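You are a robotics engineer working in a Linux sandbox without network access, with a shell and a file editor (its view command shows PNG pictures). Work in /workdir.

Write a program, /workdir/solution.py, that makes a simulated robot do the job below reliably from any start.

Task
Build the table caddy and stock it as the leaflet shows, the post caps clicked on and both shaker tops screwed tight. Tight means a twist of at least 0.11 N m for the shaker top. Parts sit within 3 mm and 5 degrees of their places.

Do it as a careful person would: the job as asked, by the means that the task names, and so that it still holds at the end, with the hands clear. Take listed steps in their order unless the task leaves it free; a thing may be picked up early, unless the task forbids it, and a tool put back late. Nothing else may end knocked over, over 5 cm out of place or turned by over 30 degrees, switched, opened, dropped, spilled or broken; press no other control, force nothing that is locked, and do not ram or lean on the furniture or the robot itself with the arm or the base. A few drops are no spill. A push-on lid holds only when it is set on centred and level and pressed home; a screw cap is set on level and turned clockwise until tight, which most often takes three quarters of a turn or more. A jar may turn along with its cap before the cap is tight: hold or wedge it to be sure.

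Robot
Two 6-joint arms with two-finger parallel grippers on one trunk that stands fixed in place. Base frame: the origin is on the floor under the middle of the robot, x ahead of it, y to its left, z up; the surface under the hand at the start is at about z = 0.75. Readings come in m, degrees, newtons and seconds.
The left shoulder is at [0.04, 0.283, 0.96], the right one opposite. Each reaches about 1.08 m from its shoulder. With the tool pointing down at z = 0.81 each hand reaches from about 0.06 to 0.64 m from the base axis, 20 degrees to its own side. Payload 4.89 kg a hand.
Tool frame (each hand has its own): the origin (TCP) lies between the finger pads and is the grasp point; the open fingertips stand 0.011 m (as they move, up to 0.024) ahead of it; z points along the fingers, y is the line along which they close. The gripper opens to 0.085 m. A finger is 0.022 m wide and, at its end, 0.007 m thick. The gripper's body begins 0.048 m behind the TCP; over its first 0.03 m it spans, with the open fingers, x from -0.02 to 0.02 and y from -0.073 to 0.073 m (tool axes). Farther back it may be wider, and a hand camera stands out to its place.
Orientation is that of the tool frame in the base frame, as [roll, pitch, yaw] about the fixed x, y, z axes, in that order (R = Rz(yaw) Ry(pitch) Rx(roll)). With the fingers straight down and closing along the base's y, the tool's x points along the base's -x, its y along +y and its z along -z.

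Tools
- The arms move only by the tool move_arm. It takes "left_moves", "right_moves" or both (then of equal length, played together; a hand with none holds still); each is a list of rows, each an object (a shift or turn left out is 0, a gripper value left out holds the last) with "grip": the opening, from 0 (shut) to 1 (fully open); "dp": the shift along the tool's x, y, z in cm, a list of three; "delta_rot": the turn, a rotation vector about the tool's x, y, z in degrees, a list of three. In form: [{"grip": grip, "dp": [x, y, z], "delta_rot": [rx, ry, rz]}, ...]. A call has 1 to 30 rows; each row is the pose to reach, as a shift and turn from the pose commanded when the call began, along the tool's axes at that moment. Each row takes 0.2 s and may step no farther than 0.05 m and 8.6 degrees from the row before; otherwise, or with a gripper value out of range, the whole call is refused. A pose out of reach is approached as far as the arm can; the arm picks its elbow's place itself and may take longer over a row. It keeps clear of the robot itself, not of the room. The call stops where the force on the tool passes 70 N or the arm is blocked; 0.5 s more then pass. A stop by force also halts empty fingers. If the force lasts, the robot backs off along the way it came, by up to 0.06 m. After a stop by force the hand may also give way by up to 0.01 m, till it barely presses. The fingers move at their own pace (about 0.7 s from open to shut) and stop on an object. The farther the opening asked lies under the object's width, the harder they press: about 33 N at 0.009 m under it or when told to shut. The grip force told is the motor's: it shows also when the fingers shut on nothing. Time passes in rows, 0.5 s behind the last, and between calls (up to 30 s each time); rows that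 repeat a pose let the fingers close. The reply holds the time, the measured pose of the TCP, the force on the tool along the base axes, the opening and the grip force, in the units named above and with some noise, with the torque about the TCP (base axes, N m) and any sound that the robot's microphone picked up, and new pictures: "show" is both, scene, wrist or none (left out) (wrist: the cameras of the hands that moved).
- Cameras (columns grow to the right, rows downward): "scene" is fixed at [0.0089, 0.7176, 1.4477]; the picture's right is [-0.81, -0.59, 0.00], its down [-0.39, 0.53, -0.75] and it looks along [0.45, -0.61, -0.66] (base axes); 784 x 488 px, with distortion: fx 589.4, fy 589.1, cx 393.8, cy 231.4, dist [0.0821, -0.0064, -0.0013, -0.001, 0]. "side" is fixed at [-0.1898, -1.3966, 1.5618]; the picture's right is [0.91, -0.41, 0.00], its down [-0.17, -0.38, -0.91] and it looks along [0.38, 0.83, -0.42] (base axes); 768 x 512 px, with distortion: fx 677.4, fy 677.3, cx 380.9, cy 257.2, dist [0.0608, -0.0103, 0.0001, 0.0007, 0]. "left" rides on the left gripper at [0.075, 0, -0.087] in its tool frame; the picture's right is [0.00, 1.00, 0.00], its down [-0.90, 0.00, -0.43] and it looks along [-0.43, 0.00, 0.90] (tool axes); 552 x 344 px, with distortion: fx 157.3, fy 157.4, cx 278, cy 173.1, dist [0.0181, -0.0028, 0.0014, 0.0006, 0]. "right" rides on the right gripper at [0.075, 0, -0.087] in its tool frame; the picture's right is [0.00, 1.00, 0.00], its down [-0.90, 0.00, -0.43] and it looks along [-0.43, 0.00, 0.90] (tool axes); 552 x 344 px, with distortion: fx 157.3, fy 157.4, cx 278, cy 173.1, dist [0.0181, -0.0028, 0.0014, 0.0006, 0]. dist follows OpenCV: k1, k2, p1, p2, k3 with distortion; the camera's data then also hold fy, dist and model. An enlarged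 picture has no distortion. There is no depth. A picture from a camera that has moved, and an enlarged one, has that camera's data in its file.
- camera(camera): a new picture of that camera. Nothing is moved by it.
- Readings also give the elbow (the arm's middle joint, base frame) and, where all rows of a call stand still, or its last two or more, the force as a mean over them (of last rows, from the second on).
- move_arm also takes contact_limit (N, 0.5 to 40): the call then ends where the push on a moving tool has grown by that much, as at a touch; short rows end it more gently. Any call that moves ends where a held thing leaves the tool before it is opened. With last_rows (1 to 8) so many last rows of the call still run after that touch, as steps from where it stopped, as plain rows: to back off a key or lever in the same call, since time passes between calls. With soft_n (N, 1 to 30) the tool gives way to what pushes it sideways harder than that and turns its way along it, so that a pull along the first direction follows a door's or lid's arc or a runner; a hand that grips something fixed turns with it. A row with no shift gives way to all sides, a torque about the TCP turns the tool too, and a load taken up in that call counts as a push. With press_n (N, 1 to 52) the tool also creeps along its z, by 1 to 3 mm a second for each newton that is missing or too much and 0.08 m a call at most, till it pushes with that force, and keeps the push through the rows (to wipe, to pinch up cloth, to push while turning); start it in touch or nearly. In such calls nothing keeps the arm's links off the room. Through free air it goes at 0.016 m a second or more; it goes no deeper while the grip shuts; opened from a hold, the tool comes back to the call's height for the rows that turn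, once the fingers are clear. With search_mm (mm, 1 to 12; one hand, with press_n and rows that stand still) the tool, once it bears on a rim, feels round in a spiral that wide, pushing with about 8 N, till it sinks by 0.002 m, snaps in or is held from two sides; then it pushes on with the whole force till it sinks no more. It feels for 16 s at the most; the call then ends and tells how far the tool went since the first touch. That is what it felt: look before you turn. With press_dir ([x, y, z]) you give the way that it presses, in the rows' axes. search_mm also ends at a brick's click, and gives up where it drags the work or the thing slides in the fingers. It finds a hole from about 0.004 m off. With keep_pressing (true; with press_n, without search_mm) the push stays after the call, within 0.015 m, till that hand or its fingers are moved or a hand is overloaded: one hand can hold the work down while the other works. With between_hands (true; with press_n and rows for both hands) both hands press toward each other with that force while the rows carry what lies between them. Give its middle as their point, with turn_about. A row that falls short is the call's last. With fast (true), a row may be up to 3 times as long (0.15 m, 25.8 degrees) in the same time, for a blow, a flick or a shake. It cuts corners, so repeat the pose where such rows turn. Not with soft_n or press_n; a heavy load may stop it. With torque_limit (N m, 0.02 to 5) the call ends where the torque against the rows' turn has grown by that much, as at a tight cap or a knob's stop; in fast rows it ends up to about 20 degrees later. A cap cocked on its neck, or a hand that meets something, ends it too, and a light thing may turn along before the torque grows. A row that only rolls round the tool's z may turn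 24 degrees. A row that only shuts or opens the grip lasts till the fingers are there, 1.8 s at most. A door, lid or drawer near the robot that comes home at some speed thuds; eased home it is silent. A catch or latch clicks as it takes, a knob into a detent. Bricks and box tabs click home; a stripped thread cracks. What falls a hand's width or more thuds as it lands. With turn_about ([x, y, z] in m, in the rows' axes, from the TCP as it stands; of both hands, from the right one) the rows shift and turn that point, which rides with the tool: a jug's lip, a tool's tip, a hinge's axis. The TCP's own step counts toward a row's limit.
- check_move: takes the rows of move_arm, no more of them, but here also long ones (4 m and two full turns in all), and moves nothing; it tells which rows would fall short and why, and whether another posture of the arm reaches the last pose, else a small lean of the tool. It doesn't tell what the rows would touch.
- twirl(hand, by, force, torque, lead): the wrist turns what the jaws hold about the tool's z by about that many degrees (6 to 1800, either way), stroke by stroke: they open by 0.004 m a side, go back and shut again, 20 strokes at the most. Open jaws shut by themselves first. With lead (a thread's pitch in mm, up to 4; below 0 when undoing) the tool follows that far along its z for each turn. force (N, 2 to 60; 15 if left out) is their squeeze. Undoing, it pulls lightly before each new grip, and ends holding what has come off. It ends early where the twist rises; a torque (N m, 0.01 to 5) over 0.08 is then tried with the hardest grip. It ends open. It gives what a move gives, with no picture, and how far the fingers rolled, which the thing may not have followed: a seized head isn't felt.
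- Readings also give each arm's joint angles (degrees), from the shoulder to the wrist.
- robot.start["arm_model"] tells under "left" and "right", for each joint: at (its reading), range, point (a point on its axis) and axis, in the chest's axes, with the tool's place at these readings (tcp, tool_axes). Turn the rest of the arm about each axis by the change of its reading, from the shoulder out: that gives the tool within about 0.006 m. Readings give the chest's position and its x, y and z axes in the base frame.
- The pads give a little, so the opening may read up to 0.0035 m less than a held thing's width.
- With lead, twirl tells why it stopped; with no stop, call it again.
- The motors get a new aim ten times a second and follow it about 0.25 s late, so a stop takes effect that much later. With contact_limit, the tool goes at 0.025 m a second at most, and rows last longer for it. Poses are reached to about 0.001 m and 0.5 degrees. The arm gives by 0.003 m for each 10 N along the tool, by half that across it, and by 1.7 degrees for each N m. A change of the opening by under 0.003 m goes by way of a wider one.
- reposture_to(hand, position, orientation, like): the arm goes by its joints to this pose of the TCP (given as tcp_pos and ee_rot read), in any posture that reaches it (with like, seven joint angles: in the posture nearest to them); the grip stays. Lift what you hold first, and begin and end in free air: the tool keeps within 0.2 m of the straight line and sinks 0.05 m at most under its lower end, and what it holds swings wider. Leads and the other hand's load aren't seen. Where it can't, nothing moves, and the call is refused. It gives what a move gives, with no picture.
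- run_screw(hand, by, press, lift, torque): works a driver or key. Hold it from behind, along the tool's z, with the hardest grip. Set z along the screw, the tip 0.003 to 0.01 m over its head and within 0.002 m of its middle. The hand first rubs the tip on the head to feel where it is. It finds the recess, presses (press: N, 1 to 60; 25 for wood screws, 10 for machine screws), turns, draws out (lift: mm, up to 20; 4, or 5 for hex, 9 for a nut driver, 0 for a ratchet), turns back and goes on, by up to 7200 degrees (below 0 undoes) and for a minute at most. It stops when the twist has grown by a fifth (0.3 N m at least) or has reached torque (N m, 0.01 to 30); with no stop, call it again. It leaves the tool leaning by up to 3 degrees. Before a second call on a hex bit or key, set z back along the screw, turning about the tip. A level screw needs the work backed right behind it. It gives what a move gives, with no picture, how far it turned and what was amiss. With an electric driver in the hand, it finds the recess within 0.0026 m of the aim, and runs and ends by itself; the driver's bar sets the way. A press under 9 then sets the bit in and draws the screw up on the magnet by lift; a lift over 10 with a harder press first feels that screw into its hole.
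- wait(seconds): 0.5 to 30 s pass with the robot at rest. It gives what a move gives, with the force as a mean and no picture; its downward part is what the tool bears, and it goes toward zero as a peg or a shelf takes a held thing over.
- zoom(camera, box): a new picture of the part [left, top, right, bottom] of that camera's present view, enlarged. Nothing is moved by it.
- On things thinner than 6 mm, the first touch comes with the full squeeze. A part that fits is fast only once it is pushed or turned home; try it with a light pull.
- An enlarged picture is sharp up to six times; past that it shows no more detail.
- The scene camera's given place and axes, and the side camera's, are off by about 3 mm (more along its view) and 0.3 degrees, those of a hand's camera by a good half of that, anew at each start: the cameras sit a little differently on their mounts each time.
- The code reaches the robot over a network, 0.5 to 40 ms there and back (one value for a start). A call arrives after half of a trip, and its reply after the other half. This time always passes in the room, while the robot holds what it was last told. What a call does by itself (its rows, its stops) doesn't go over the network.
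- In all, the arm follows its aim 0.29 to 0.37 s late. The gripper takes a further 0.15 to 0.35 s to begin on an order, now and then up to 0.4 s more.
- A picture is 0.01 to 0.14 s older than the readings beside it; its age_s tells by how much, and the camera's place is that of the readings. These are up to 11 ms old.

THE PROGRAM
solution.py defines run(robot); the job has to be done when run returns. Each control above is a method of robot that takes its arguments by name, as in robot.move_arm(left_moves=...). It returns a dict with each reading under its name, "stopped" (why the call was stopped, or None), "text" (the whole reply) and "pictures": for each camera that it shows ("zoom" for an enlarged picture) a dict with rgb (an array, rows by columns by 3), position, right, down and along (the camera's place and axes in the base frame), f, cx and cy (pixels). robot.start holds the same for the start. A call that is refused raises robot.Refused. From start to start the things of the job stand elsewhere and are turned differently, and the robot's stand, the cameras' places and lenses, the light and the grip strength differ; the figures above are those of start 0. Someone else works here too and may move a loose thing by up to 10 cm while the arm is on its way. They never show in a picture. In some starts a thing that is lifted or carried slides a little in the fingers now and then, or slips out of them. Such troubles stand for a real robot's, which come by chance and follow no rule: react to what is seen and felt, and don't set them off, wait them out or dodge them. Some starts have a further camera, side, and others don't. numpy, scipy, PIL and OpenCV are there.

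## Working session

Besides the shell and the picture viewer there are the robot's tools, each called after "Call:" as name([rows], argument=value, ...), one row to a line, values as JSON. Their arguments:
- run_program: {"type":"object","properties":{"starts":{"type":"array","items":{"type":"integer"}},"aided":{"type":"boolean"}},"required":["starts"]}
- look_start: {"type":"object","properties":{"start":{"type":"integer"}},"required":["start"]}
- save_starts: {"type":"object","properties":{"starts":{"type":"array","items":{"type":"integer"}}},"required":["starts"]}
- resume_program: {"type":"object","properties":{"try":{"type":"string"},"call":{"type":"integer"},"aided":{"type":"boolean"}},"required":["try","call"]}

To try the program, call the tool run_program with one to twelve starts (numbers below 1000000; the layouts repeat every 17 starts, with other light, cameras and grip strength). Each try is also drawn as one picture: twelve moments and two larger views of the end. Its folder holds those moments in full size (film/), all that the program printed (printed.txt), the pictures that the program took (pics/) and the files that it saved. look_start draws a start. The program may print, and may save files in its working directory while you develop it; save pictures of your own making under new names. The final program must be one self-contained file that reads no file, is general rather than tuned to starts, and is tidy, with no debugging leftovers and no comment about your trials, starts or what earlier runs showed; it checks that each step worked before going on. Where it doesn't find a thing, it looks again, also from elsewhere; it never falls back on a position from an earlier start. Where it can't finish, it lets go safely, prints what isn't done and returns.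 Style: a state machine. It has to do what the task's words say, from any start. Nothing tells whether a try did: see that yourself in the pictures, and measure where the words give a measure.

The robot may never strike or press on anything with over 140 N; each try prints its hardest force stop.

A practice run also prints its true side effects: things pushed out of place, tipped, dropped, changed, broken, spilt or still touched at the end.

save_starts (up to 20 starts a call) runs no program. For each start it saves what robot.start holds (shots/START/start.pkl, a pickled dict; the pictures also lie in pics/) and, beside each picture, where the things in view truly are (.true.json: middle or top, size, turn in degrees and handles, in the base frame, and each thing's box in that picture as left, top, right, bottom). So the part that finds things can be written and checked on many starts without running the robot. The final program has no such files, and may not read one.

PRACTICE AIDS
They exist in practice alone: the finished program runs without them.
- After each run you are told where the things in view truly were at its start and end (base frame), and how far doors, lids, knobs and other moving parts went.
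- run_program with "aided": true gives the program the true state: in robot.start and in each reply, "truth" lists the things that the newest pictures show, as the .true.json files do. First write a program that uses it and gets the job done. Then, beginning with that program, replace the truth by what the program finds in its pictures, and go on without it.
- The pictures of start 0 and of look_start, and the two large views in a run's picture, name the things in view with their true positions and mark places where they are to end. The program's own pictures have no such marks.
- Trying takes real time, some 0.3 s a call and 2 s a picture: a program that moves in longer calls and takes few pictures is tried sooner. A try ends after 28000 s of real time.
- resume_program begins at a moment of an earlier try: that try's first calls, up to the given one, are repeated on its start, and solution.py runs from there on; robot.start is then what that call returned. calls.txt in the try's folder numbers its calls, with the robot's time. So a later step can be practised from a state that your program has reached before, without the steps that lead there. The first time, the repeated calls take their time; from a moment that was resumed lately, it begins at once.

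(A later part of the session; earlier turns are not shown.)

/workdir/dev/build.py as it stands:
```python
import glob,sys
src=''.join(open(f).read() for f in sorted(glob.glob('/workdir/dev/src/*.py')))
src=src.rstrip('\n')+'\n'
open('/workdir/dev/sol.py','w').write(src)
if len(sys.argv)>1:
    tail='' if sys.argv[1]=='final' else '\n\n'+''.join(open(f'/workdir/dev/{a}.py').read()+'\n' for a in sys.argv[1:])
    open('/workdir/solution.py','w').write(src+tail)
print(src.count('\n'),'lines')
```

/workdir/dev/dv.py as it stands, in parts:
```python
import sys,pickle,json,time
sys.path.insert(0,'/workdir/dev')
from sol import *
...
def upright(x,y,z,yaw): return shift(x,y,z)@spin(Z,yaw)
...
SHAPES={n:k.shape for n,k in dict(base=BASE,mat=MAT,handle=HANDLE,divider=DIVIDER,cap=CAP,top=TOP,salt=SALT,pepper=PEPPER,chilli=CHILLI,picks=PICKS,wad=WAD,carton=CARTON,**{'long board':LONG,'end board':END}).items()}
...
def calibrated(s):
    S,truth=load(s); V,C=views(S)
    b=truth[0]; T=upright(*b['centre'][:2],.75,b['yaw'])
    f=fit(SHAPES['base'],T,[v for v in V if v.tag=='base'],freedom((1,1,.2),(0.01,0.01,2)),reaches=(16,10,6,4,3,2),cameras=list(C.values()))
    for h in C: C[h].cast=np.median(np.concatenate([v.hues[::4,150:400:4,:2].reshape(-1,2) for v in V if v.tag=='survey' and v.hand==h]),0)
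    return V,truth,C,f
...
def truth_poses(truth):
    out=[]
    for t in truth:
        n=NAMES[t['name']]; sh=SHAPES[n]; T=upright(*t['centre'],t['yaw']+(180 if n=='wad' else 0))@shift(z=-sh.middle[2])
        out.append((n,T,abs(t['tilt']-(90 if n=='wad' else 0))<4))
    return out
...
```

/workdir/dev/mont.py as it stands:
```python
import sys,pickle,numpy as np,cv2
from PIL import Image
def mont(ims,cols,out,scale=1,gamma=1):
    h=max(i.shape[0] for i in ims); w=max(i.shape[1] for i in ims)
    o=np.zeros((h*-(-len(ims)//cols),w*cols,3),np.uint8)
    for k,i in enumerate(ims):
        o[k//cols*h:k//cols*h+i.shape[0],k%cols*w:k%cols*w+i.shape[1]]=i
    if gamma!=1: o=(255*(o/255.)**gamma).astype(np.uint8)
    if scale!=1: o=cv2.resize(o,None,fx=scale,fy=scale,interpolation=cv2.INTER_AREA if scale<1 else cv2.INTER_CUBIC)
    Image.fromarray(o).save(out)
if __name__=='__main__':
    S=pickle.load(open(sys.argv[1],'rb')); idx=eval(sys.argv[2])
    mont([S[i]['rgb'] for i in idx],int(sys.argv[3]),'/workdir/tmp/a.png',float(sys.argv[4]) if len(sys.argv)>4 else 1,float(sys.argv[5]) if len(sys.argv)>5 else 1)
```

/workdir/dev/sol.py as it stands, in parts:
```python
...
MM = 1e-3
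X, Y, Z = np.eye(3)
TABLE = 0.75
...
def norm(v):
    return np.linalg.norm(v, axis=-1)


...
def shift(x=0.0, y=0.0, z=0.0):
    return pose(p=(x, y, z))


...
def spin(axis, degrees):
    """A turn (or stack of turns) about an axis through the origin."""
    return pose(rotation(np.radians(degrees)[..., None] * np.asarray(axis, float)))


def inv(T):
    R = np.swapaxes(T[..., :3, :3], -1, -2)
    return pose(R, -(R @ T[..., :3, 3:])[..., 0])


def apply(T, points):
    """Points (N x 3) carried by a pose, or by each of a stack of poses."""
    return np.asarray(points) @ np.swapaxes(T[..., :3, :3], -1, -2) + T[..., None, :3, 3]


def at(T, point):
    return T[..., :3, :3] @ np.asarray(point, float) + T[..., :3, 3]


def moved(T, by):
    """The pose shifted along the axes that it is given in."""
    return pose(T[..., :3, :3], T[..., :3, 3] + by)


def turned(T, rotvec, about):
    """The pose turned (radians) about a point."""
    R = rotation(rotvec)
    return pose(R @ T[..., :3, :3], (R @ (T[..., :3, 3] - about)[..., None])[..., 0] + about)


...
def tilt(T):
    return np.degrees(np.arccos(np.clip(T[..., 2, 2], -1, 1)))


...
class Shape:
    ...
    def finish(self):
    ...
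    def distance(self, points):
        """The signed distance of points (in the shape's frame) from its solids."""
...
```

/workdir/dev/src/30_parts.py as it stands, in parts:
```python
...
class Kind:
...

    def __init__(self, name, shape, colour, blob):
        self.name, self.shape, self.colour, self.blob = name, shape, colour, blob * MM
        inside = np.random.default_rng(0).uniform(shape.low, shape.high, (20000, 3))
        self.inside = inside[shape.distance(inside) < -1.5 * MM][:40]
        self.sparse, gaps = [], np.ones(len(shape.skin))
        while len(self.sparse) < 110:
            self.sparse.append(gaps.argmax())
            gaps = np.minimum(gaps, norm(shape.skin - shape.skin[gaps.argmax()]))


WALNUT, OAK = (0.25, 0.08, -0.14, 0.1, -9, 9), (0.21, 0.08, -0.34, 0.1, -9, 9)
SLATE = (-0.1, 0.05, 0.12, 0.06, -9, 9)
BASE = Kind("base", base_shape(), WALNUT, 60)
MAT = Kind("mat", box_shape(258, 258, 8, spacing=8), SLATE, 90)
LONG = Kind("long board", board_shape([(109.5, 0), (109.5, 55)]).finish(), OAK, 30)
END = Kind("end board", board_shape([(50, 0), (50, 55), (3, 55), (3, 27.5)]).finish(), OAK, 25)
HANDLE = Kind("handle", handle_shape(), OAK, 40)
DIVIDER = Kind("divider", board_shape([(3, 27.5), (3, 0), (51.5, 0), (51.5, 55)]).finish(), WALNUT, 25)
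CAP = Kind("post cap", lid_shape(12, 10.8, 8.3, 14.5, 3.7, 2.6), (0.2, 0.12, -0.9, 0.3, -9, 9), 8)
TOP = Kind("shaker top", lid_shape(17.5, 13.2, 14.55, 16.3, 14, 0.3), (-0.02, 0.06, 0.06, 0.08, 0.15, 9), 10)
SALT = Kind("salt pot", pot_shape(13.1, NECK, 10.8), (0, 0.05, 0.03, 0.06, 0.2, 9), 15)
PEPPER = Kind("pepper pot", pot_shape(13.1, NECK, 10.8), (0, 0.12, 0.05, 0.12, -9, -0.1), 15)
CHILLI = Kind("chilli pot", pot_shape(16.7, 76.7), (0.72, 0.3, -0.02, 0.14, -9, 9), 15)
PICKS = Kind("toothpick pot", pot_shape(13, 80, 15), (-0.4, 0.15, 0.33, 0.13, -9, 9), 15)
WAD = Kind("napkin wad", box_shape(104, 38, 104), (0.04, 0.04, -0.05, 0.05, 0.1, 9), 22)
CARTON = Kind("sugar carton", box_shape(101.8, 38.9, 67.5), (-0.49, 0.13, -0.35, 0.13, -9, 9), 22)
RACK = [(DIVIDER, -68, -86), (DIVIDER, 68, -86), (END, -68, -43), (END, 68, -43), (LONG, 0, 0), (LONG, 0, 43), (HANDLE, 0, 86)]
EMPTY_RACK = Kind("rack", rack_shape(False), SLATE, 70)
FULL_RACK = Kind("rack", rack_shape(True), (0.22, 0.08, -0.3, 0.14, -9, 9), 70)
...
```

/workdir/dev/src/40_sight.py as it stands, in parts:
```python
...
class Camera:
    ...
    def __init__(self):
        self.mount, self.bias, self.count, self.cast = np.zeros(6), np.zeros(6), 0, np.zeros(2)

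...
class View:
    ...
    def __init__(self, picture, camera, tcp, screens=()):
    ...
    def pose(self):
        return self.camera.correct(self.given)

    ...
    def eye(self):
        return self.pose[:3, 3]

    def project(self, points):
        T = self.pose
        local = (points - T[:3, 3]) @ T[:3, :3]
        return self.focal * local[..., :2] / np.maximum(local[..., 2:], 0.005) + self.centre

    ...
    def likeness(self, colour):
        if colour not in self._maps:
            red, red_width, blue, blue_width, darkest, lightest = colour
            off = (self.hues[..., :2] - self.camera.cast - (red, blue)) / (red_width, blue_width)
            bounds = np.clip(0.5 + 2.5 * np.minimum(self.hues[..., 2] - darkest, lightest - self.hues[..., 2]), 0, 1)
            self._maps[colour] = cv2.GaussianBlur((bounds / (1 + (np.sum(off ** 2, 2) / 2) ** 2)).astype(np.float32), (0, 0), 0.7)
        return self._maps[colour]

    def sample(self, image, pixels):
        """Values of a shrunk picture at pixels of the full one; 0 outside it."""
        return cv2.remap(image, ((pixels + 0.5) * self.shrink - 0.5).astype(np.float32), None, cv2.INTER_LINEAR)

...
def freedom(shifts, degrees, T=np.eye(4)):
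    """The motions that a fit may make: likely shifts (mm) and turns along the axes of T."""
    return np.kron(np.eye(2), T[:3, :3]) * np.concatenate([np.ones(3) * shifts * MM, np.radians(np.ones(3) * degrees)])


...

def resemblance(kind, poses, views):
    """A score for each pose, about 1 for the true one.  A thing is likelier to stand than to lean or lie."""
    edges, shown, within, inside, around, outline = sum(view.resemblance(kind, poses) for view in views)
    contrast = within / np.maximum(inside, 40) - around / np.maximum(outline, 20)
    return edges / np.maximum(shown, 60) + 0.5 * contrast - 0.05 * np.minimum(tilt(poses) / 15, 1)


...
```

View /workdir/tmp/a.png

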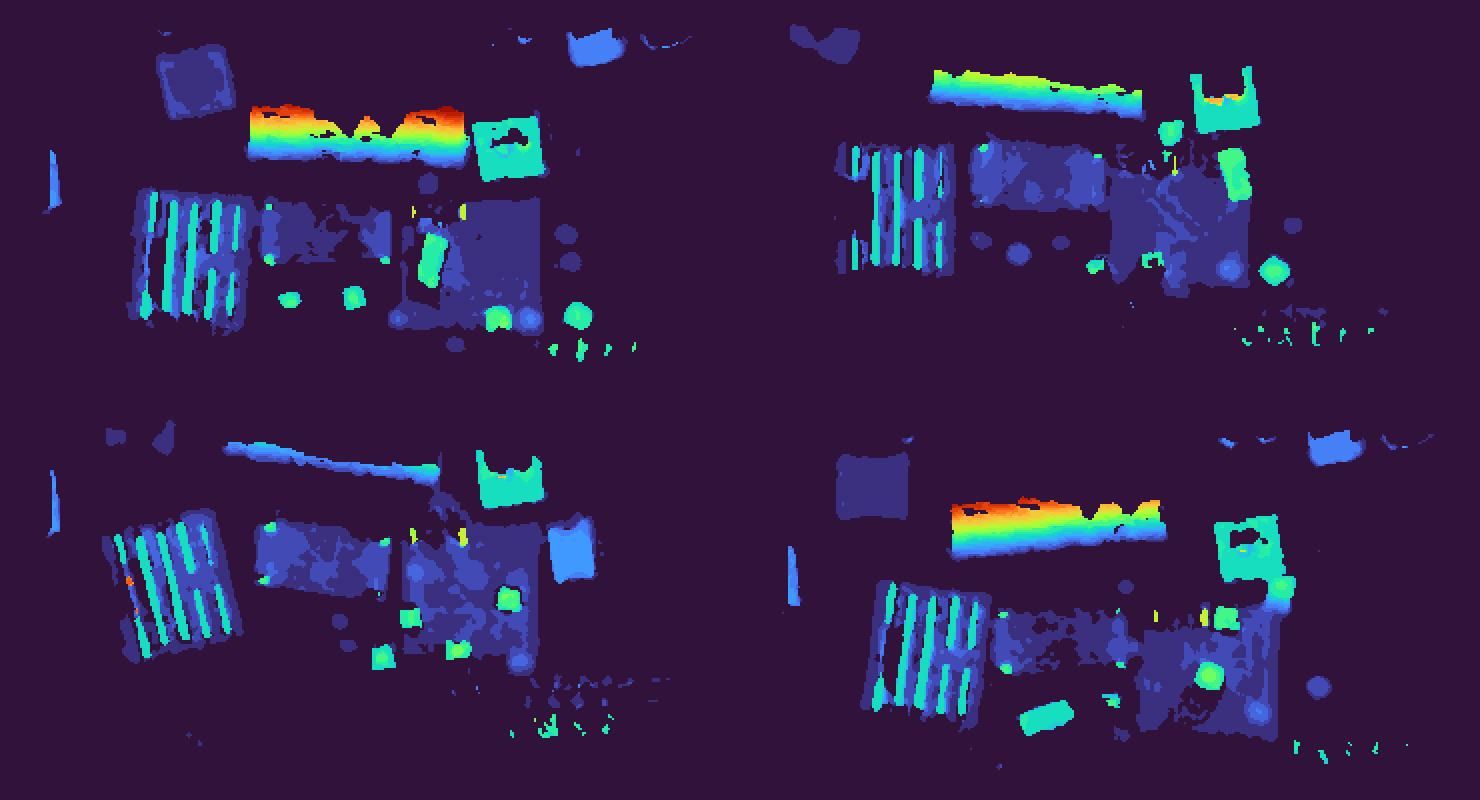

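```bash
cd /workdir; python3 - <<'EOF'
s=open('dev/src/40_sight.py').read()
s=s[:s.index('def resemblance(kind')]
open('dev/src/40_sight.py','w').write(s.rstrip('\n')+'\n')
open('dev/src/45_find.py','w').write('''

# ------------------------------------------------------------ finding a thing

RANDOM = np.random.default_rng(0)
QUARTER_TURNS = pose(Rotation.create_group("O").as_matrix())
CELL = 0.004
GRID = np.stack(np.meshgrid(np.arange(0.16, 1.0, CELL), np.arange(-0.72, 0.76, CELL), [TABLE], indexing="ij"), -1)[:, :, 0]


def cells(points):
    """The cells of GRID under the points."""
    index = np.round((points[..., :2] - GRID[0, 0, :2]) / CELL).astype(int)
    return np.clip(index[..., 0], 0, GRID.shape[0] - 1), np.clip(index[..., 1], 0, GRID.shape[1] - 1)


def relief(sweeps):
    """Heights above the table (NaN where unseen), from stereo between successive views of sweeps along y."""
    layer, pixel, votes = 0.008, 1.7 * MM, np.zeros((*GRID.shape[:2], 36), np.float32)
    matcher = cv2.StereoSGBM_create(-4, 64, 5, P1=400, P2=3000, disp12MaxDiff=1, uniquenessRatio=12,
                                    speckleWindowSize=60, speckleRange=1, mode=cv2.STEREO_SGBM_MODE_HH)
    for sweep in sweeps:
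        for pair in itertools.pairwise(sorted(sweep, key=lambda view: view.eye[1])):
            first, second = pair
            plane = np.stack(np.meshgrid(np.arange(0.1, 1.05, pixel), first.eye[1] + np.arange(-0.32, 0.32, pixel),
                                         [TABLE], indexing="ij"), -1)[:, :, 0]
            pixels = [view.project(plane).astype(np.float32) for view in pair]
            flats = [cv2.remap(view.tone, uv, None, cv2.INTER_LINEAR) for view, uv in zip(pair, pixels)]
            both = first.within(pixels[0]) & second.within(pixels[1])
            parallax = matcher.compute(*(cv2.convertScaleAbs(f, alpha=110 / np.median(f[both])) for f in flats)) / 16 * pixel
            keep = first.within(pixels[0], 6) & (parallax > -3 * pixel)
            keep &= second.within(second.project(plane - parallax[..., None] * Y), 6)
            rise = parallax[keep] / (parallax[keep] + second.eye[1] - first.eye[1])
            points = plane[keep] + rise[:, None] * (first.eye - plane[keep])
            hits = np.zeros(votes.shape, np.uint8)
            hits[(*cells(points), np.clip(np.round((points[:, 2] - TABLE) / layer).astype(int), 0, 35))] = 1
            votes += ndimage.maximum_filter(hits, (1, 1, 3))
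    solid = ndimage.uniform_filter(votes, (3, 3, 1)) > 1.7
    return np.where(solid.any(2), np.maximum(34 - np.argmax(solid[..., ::-1], 2), 0) * layer, np.nan)


def blobs(kind, views, heights=None):
    """Spots on the table, likeliest first, where the views agree on a blob of the kind's colour (and height)."""
    middle = min(kind.shape.middle[2] + 4 * MM, 0.04)
    share, seen = 0, 0
    for view in views:
        pixels = view.project(GRID + middle * Z)
        share, seen = share + view.sample(view.likeness(kind.colour), pixels), seen + view.within(pixels)
    share = share / np.maximum(seen, 1)
    if heights is not None and kind in POTS:
        share += 0.6 * ((heights > 0.03) & (heights < 0.1))
    size = kind.blob / CELL
    blob = ndimage.gaussian_filter(share, 0.7 * size) - 0.8 * ndimage.gaussian_filter(share, 2.2 * size)
    peaks = (blob == ndimage.maximum_filter(blob, int(1 + 2 * size))) & (blob > 0.03)
    return (GRID[peaks] + middle * Z)[np.argsort(-blob[peaks])]


def facing(views, point, count=4):
    """Up to count views, spread over those that show the point."""
    shown = sorted((view for view in views if view.within(view.project(point), 15)), key=lambda view: view.eye[1])
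    return [shown[k] for k in np.unique(np.linspace(0, len(shown) - 1, count).round().astype(int))] if shown else []


def resemblance(kind, poses, views):
    """A score for each pose, near 1 for the true one.  A thing is likelier to stand than to lean or lie."""
    edges, shown, within, inside, around, outline = sum(view.resemblance(kind, poses) for view in views)
    contrast = within / np.maximum(inside, 40) - around / np.maximum(outline, 20)
    return edges / np.maximum(shown, 60) + kind.tint * contrast - 0.04 * np.minimum(tilt(poses) / 15, 1)


def stands_out(kind, T, heights):
    """From 0 to 1: how well the relief rises with the thing and falls off around it."""
    within, middle = apply(T, kind.inside), at(T, kind.shape.middle)
    around = middle + (kind.shape.reach + 0.008) * apply(spin(Z, np.arange(0, 360, 15)), X[None])[:, 0]
    return np.mean(heights[cells(within)] > within[:, 2] - TABLE - 0.007) * np.mean(~(heights[cells(around)] > middle[2] - TABLE + 0.012))


def grounded(shape, poses, highest=0.02):
    """The poses, raised or lowered till the thing's lowest point is on the table, or at most so high above it."""
    foot = apply(poses, shape.hull)[..., 2].min(-1) - TABLE
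    return moved(poses, (np.clip(foot, 0, highest) - foot)[..., None] * Z)


def jostled(shape, poses, free):
    motion = RANDOM.standard_normal((len(poses), 6)) @ free.T
    return moved(turned(poses, motion[:, 3:], at(poses, shape.middle)), motion[:, :3])


def breed(kind, poses, views, free, resting=True):
    """Breed the likeliest of the poses for some rounds, with ever smaller changes.  Gives the best score and pose."""
    for size in 0.62 ** np.arange(6):
        scores = resemblance(kind, poses, views)
        best = poses[np.argsort(-scores)[:int(5 + 35 * size)]]
        young = jostled(kind.shape, np.repeat(best, 400 // len(best), 0), free * size)
        if resting:
            rolled = best[0] @ shift(*kind.shape.middle) @ QUARTER_TURNS @ shift(*-kind.shape.middle)
            young = grounded(kind.shape, np.concatenate([young, rolled]))
        poses = np.concatenate([best, young])
    return scores.max(), kind.righted(best[0])


def search(kind, spot, views, enough=9.0):
    """The best score and pose of a thing that stands, leans or lies near a spot."""
    count, results = 6000 if kind in FLAT else 1200, []
    rests = [np.eye(4), spin(X, RANDOM.uniform(10, 50, count)) @ spin(Z, 90 * RANDOM.integers(0, 4, count)),
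             RANDOM.choice(QUARTER_TURNS[tilt(QUARTER_TURNS) > 45], count)]
    for rest in rests[:1] if kind in FLAT else rests:
        poses = spin(Z, RANDOM.uniform(0, 360, count)) @ rest @ shift(*-kind.shape.middle)
        poses = grounded(kind.shape, moved(poses, spot + RANDOM.normal(0, 0.3 * kind.blob + MM, (count, 3))), 0)
        if kind in FLAT:
            results.append(breed(kind, poses, views, freedom((10, 10, 0), (0, 0, 6))))
        else:
            results.append(breed(kind, moved(poses, Z * 8 * MM * RANDOM.integers(0, 2, (count, 1))), views, freedom(3, 7)))
        if results[-1][0] > enough:
            break
    return max(results, key=lambda result: result[0])
''')
s=open('dev/src/30_parts.py').read()
s=s.replace('''    def __init__(self, name, shape, colour, blob):
        self.name, self.shape, self.colour, self.blob = name, shape, colour, blob * MM
''','''    def __init__(self, name, shape, colour, blob, tint=0.5, flips=()):
        self.name, self.shape, self.colour, self.blob, self.tint = name, shape, colour, blob * MM, tint
        self.flips = np.array([turned(np.eye(4), np.radians(flip), shape.middle) for flip in [0 * Z, *flips]])
''')
s=s.replace('''shape.skin[gaps.argmax()]))
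''','''shape.skin[gaps.argmax()]))

    def righted(self, T):
        """Of the poses that look the same as T, the most upright."""
        return T @ self.flips[np.argmin(tilt(T @ self.flips).round())]
''')
s=s.replace("(0, 0.12, 0.05, 0.12, -9, -0.1), 15)","(0, 0.12, 0.05, 0.12, -9, -0.1), 15, tint=0.2)")
s=s.replace("0.05, 0.1, 9), 22)","0.05, 0.1, 9), 22, flips=[90 * Y, 180 * Y, 270 * Y])").replace("0.13, -9, 9), 22)","0.13, -9, 9), 22, flips=[180 * Y])").replace("(109.5, 55)]).finish(), OAK, 30)","(109.5, 55)]).finish(), OAK, 30, flips=[180 * Y])")
s+='''FLAT, POTS, LIDS = (BASE, MAT, EMPTY_RACK, FULL_RACK), (SALT, PEPPER, CHILLI, PICKS), (CAP, TOP)
BOARDS, PACKS = (LONG, END, HANDLE, DIVIDER), (WAD, CARTON)
'''
open('dev/src/30_parts.py','w').write(s)
EOF
python3 dev/build.py; cat > tmp/t3.py <<'EOF'
import sys; sys.path.insert(0,'/workdir/dev')
from dv import *
for s in eval(sys.argv[1]):
    V,truth,C,f=calibrated(s); TP=truth_poses(truth); SV=[v for v in V if v.tag=='survey']; t0=time.time(); out='%d'%s; found=[]
    H=relief([SV[:8],SV[8:]])
    for n,k,cnt,tries in (('base',BASE,1,2),('rack',FULL_RACK,1,2),('mat',MAT,1,1),('carton',CARTON,1,3),('wad',WAD,1,3),('chilli',CHILLI,1,2),('picks',PICKS,1,3),('salt',SALT,1,3),('pepper',PEPPER,1,6),('top',TOP,2,7),('cap',CAP,4,7)):
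        res=[]; big=k in FLAT
        spots=[p for p in blobs(k,SV,H) if big or all(sh.distance(at(inv(T),p)[None])[0]>0.003 for nn,sh,T in found if nn not in('mat',))][:tries]
        for i,p in enumerate(spots):
            vs=facing(SV,p)
            if not vs: continue
            sc,T=search(k,p,vs,0.9); res.append((sc,i,T,1 if big or k is WAD else stands_out(k,T,H)))
        res.sort(key=lambda r:-r[0]-.4*r[3]); out+=' | %s '%n+' '.join('%.2f/%.1f#%d'%(r[0],r[3],r[1]) for r in res[max(0,cnt-2):cnt+1])
        for sc,i,T,_ in res[:cnt]: found.append((n,k.shape,T))
        for nn,T,ok in TP:
            if nn==n or (n=='rack' and nn=='handle'):
                e=min(norm(at(T,SHAPES[nn].middle)-at(r[2],k.shape.middle if n!='rack' else (0,.083,.083))) for r in res[:cnt])*1e3
                if e>7: out+=' ERR%.0f'%e
    print(out[out.index('| carton'):] if 'ERR' not in out[:out.index('| carton')] else out,s,'%.0fs'%(time.time()-t0)); pickle.dump([(n,T) for n,sh,T in found],open(f'tmp/found{s}.pkl','wb'))
EOF
export OMP_NUM_THREADS=1; python3 tmp/t3.py "[0,18,19,20,21]" > tmp/o1 & python3 tmp/t3.py "[23,28,30,31,33]"; wait; cat tmp/o1
```

```text
813 lines
| carton 1.05/1.0#1 0.74/0.3#2 | wad 1.08/1.0#0 0.62/1.0#1 | chilli 0.99/0.8#0 0.39/0.5#1 | picks 0.73/0.9#0 0.68/0.3#1 | salt 0.85/0.9#0 0.44/0.7#1 | pepper 0.36/0.4#0 0.49/0.0#1 ERR380 | top 0.74/0.3#4 0.76/0.0#6 0.75/0.0#5 | cap 1.09/1.0#0 1.05/1.0#2 0.87/0.0#6 23 20s
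| carton 1.07/0.2#0 1.06/0.2#1 | wad 1.05/1.0#0 0.55/1.0#1 | chilli 0.91/0.5#0 0.37/0.5#1 ERR7 | picks 0.66/1.0#1 0.80/0.5#0 | salt 1.06/0.9#0 0.53/0.4#2 | pepper 0.47/0.7#4 0.30/0.4#2 | top 1.10/1.0#0 1.06/1.0#1 0.76/0.1#5 | cap 1.07/1.0#5 1.03/0.8#3 0.67/0.9#4 28 19s
| carton 0.99/0.5#0 0.67/0.1#1 | wad 0.83/1.0#0 0.57/1.0#2 | chilli 0.87/0.9#0 0.47/0.1#1 | picks 0.70/0.7#0 0.53/0.5#2 ERR1081 | salt 0.94/0.8#0 0.40/0.5#1 | pepper 0.50/0.8#0 0.35/0.0#4 | top 0.98/1.0#0 0.95/1.0#1 0.88/0.0#3 | cap 1.11/1.0#2 1.09/0.9#1 0.69/1.0#0 30 18s
31 | base 0.79/1.0#0 0.24/1.0#1 | rack 0.19/1.0#0 0.14/1.0#1 ERR370 | mat 0.82/1.0#0 | carton 0.76/0.9#1 0.63/0.6#0 ERR12 | wad 1.15/1.0#0 0.57/1.0#1 | chilli 0.91/0.9#0 0.62/0.9#1 | picks 0.72/0.8#2 0.71/0.1#1 | salt 0.98/1.0#0 0.41/0.5#1 | pepper 0.45/0.9#4 0.30/0.4#2 | top 1.05/1.0#0 0.99/1.0#2 0.58/0.6#6 | cap 1.05/1.0#1 0.85/0.7#5 0.68/0.4#0 31 20s
| carton 0.95/1.0#1 0.94/0.9#2 | wad 1.10/1.0#0 0.53/1.0#2 | chilli 1.01/1.0#0 0.42/0.4#1 | picks 0.55/0.8#2 0.67/0.3#1 | salt 0.96/1.0#0 0.55/0.5#2 | pepper 0.36/0.4#1 0.36/0.0#0 ERR348 | top 1.04/1.0#0 0.98/1.0#5 0.61/0.4#3 | cap 1.04/0.7#3 0.93/0.4#6 0.70/0.7#1 33 18s
0 | base 0.81/1.0#0 0.29/1.0#1 | rack 0.54/1.0#1 0.21/1.0#0 ERR42 | mat 0.88/1.0#0 | carton 0.93/0.8#1 0.74/0.8#2 | wad 1.10/1.0#0 0.59/1.0#2 | chilli 0.95/1.0#0 0.44/0.4#1 | picks 0.78/0.9#0 0.64/0.3#1 ERR7 | salt 0.92/0.9#0 0.41/0.6#1 | pepper 0.52/0.7#1 0.34/0.4#2 | top 1.05/1.0#0 0.81/0.9#4 0.73/0.1#5 | cap 1.05/1.0#4 1.02/1.0#1 0.66/0.6#2 0 21s
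18 | base 0.83/1.0#0 0.29/1.0#1 | rack 0.56/1.0#1 0.19/1.0#0 ERR42 | mat 0.91/1.0#0 | carton 1.04/0.3#1 0.72/0.5#0 | wad 1.20/1.0#0 0.52/1.0#1 | chilli 0.97/1.0#0 0.44/0.4#1 | picks 0.63/0.7#1 0.49/0.6#0 ERR916 | salt 0.97/1.0#0 0.40/0.7#1 | pepper 0.66/0.9#1 0.37/0.3#2 | top 1.06/1.0#1 1.01/1.0#3 0.80/0.0#5 | cap 1.03/1.0#3 1.07/0.9#2 0.69/1.0#6 18 21s
19 | base 0.82/1.0#0 0.19/1.0#1 | rack 0.23/1.0#0 0.14/1.0#1 ERR414 | mat 0.81/1.0#0 | carton 0.99/1.0#1 0.99/1.0#0 | wad 1.07/1.0#0 0.48/1.0#1 | chilli 0.96/0.5#0 0.38/0.6#1 | picks 0.62/1.0#2 0.63/0.9#0 ERR349 | salt 0.49/0.5#2 0.45/0.4#0 ERR552 | pepper 0.45/0.5#2 0.31/0.6#0 | top 1.05/1.0#0 1.04/1.0#1 0.89/0.0#6 | cap 1.06/1.0#1 0.88/0.9#6 0.67/0.0#5 19 17s
| carton 0.98/1.0#1 0.96/0.9#2 | wad 1.09/1.0#0 0.54/1.0#2 | chilli 0.91/0.9#0 0.40/0.4#1 | picks 0.67/1.0#2 0.63/0.5#0 | salt 0.93/0.9#0 0.36/0.5#1 | pepper 0.60/0.9#0 0.30/0.5#2 | top 1.10/1.0#0 1.05/1.0#3 0.82/0.0#5 | cap 1.04/1.0#4 1.00/1.0#3 0.94/0.1#6 20 18s
21 | base 0.83/1.0#0 0.11/1.0#1 | rack 0.57/1.0#1 0.25/1.0#0 ERR42 | mat 0.90/1.0#0 | carton 1.01/1.0#0 0.89/0.9#1 | wad 1.11/1.0#0 0.61/1.0#1 | chilli 0.96/0.8#0 0.39/0.4#1 | picks 0.71/0.7#0 0.63/0.5#1 ERR1102 | salt 0.89/0.9#0 0.38/0.7#1 | pepper 0.60/1.0#1 0.31/0.6#0 | top 1.03/1.0#0 0.75/0.0#3 0.44/0.4#4 | cap 1.11/0.6#4 0.98/0.0#0 0.97/0.0#3 ERR207 21 19s
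```

```bash
cd /workdir && ls -la . dev dev/src tmp | head -100 && wc -l dev/src/*.py dev/*.py
```

```text
.:
total 64
drwxr-xr-x  8 agent agent  4096 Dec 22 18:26 .
drwxr-xr-x 22 root  root   4096 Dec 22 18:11 ..
drwxr-xr-x  4 agent agent  4096 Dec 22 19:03 dev
drwxr-xr-x  2 agent agent  4096 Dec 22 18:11 pics
drwxr-xr-x 40 agent agent  4096 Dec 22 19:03 runs
drwxr-xr-x 19 agent agent  4096 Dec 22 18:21 shots
-rw-r--r--  1 agent agent 31063 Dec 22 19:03 solution.py
drwxr-xr-x  3 agent agent  4096 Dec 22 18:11 start0
drwxr-xr-x  2 agent agent  4096 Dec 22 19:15 tmp

dev:
total 112
drwxr-xr-x 4 agent agent  4096 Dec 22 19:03 .
drwxr-xr-x 8 agent agent  4096 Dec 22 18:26 ..
drwxr-xr-x 2 agent agent  4096 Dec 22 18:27 __pycache__
-rw-r--r-- 1 agent agent   389 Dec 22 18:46 build.py
-rw-r--r-- 1 agent agent  5695 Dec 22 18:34 core0.py
-rw-r--r-- 1 agent agent  4738 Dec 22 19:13 dv.py
-rw-r--r-- 1 agent agent  2618 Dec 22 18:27 lib0.py
-rw-r--r-- 1 agent agent  1262 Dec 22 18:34 m_base.py
-rw-r--r-- 1 agent agent   595 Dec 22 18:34 m_items.py
-rw-r--r-- 1 agent agent   830 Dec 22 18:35 m_plan.py
-rw-r--r-- 1 agent agent   787 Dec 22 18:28 mont.py
-rw-r--r-- 1 agent agent  1244 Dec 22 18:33 rect.py
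-rw-r--r-- 1 agent agent 40905 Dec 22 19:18 sol.py
drwxr-xr-x 2 agent agent  4096 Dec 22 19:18 src
-rw-r--r-- 1 agent agent  2016 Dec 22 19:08 x0.py
-rw-r--r-- 1 agent agent  1238 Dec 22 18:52 x1.py
-rw-r--r-- 1 agent agent  1849 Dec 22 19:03 x2.py

dev/src:
total 56
drwxr-xr-x 2 agent agent  4096 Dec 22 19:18 .
drwxr-xr-x 4 agent agent  4096 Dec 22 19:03 ..
-rw-r--r-- 1 agent agent  3304 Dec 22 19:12 10_geom.py
-rw-r--r-- 1 agent agent  6671 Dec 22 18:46 20_shape.py
-rw-r--r-- 1 agent agent  6111 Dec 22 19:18 30_parts.py
-rw-r--r-- 1 agent agent 10454 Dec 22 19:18 40_sight.py
-rw-r--r-- 1 agent agent  6616 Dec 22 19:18 45_find.py
-rw-r--r-- 1 agent agent  7750 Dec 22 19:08 50_arm.py

tmp:
total 9508
drwxr-xr-x 2 agent agent    4096 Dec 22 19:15 .
drwxr-xr-x 8 agent agent    4096 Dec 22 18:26 ..
-rw-r--r-- 1 agent agent   39111 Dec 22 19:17 a.png
-rw-r--r-- 1 agent agent  861638 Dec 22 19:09 b.png
-rw-r--r-- 1 agent agent    2640 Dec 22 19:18 found0.pkl
-rw-r--r-- 1 agent agent    2640 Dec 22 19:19 found18.pkl
-rw-r--r-- 1 agent agent    2640 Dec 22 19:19 found19.pkl
-rw-r--r-- 1 agent agent    2640 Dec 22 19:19 found20.pkl
-rw-r--r-- 1 agent agent    2640 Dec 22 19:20 found21.pkl
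-rw-r--r-- 1 agent agent    2640 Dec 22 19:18 found23.pkl
-rw-r--r-- 1 agent agent    2640 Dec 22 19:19 found28.pkl
-rw-r--r-- 1 agent agent    2640 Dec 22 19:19 found30.pkl
-rw-r--r-- 1 agent agent    2640 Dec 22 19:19 found31.pkl
-rw-r--r-- 1 agent agent    2640 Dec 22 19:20 found33.pkl
-rw-r--r-- 1 agent agent 2025589 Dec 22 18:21 m0.png
-rw-r--r-- 1 agent agent 2077198 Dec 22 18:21 m1.png
-rw-r--r-- 1 agent agent 2055589 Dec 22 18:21 m2.png
-rw-r--r-- 1 agent agent 2036578 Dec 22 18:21 m3.png
-rw-r--r-- 1 agent agent  554011 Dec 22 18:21 m4.png
-rw-r--r-- 1 agent agent    1701 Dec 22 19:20 o1
-rw-r--r-- 1 agent agent     651 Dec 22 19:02 t1.py
-rw-r--r-- 1 agent agent    1343 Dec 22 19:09 t2.py
-rw-r--r-- 1 agent agent    1510 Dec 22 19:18 t3.py
-rw-r--r-- 1 agent agent     486 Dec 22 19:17 t4.py
   119 dev/src/10_geom.py
   116 dev/src/20_shape.py
   123 dev/src/30_parts.py
   185 dev/src/40_sight.py
   116 dev/src/45_find.py
   155 dev/src/50_arm.py
     8 dev/build.py
   102 dev/core0.py
    73 dev/dv.py
    49 dev/lib0.py
    24 dev/m_base.py
    16 dev/m_items.py
    12 dev/m_plan.py
    13 dev/mont.py
    19 dev/rect.py
   813 dev/sol.py
    33 dev/x0.py
    25 dev/x1.py
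    25 dev/x2.py
  2026 total
```

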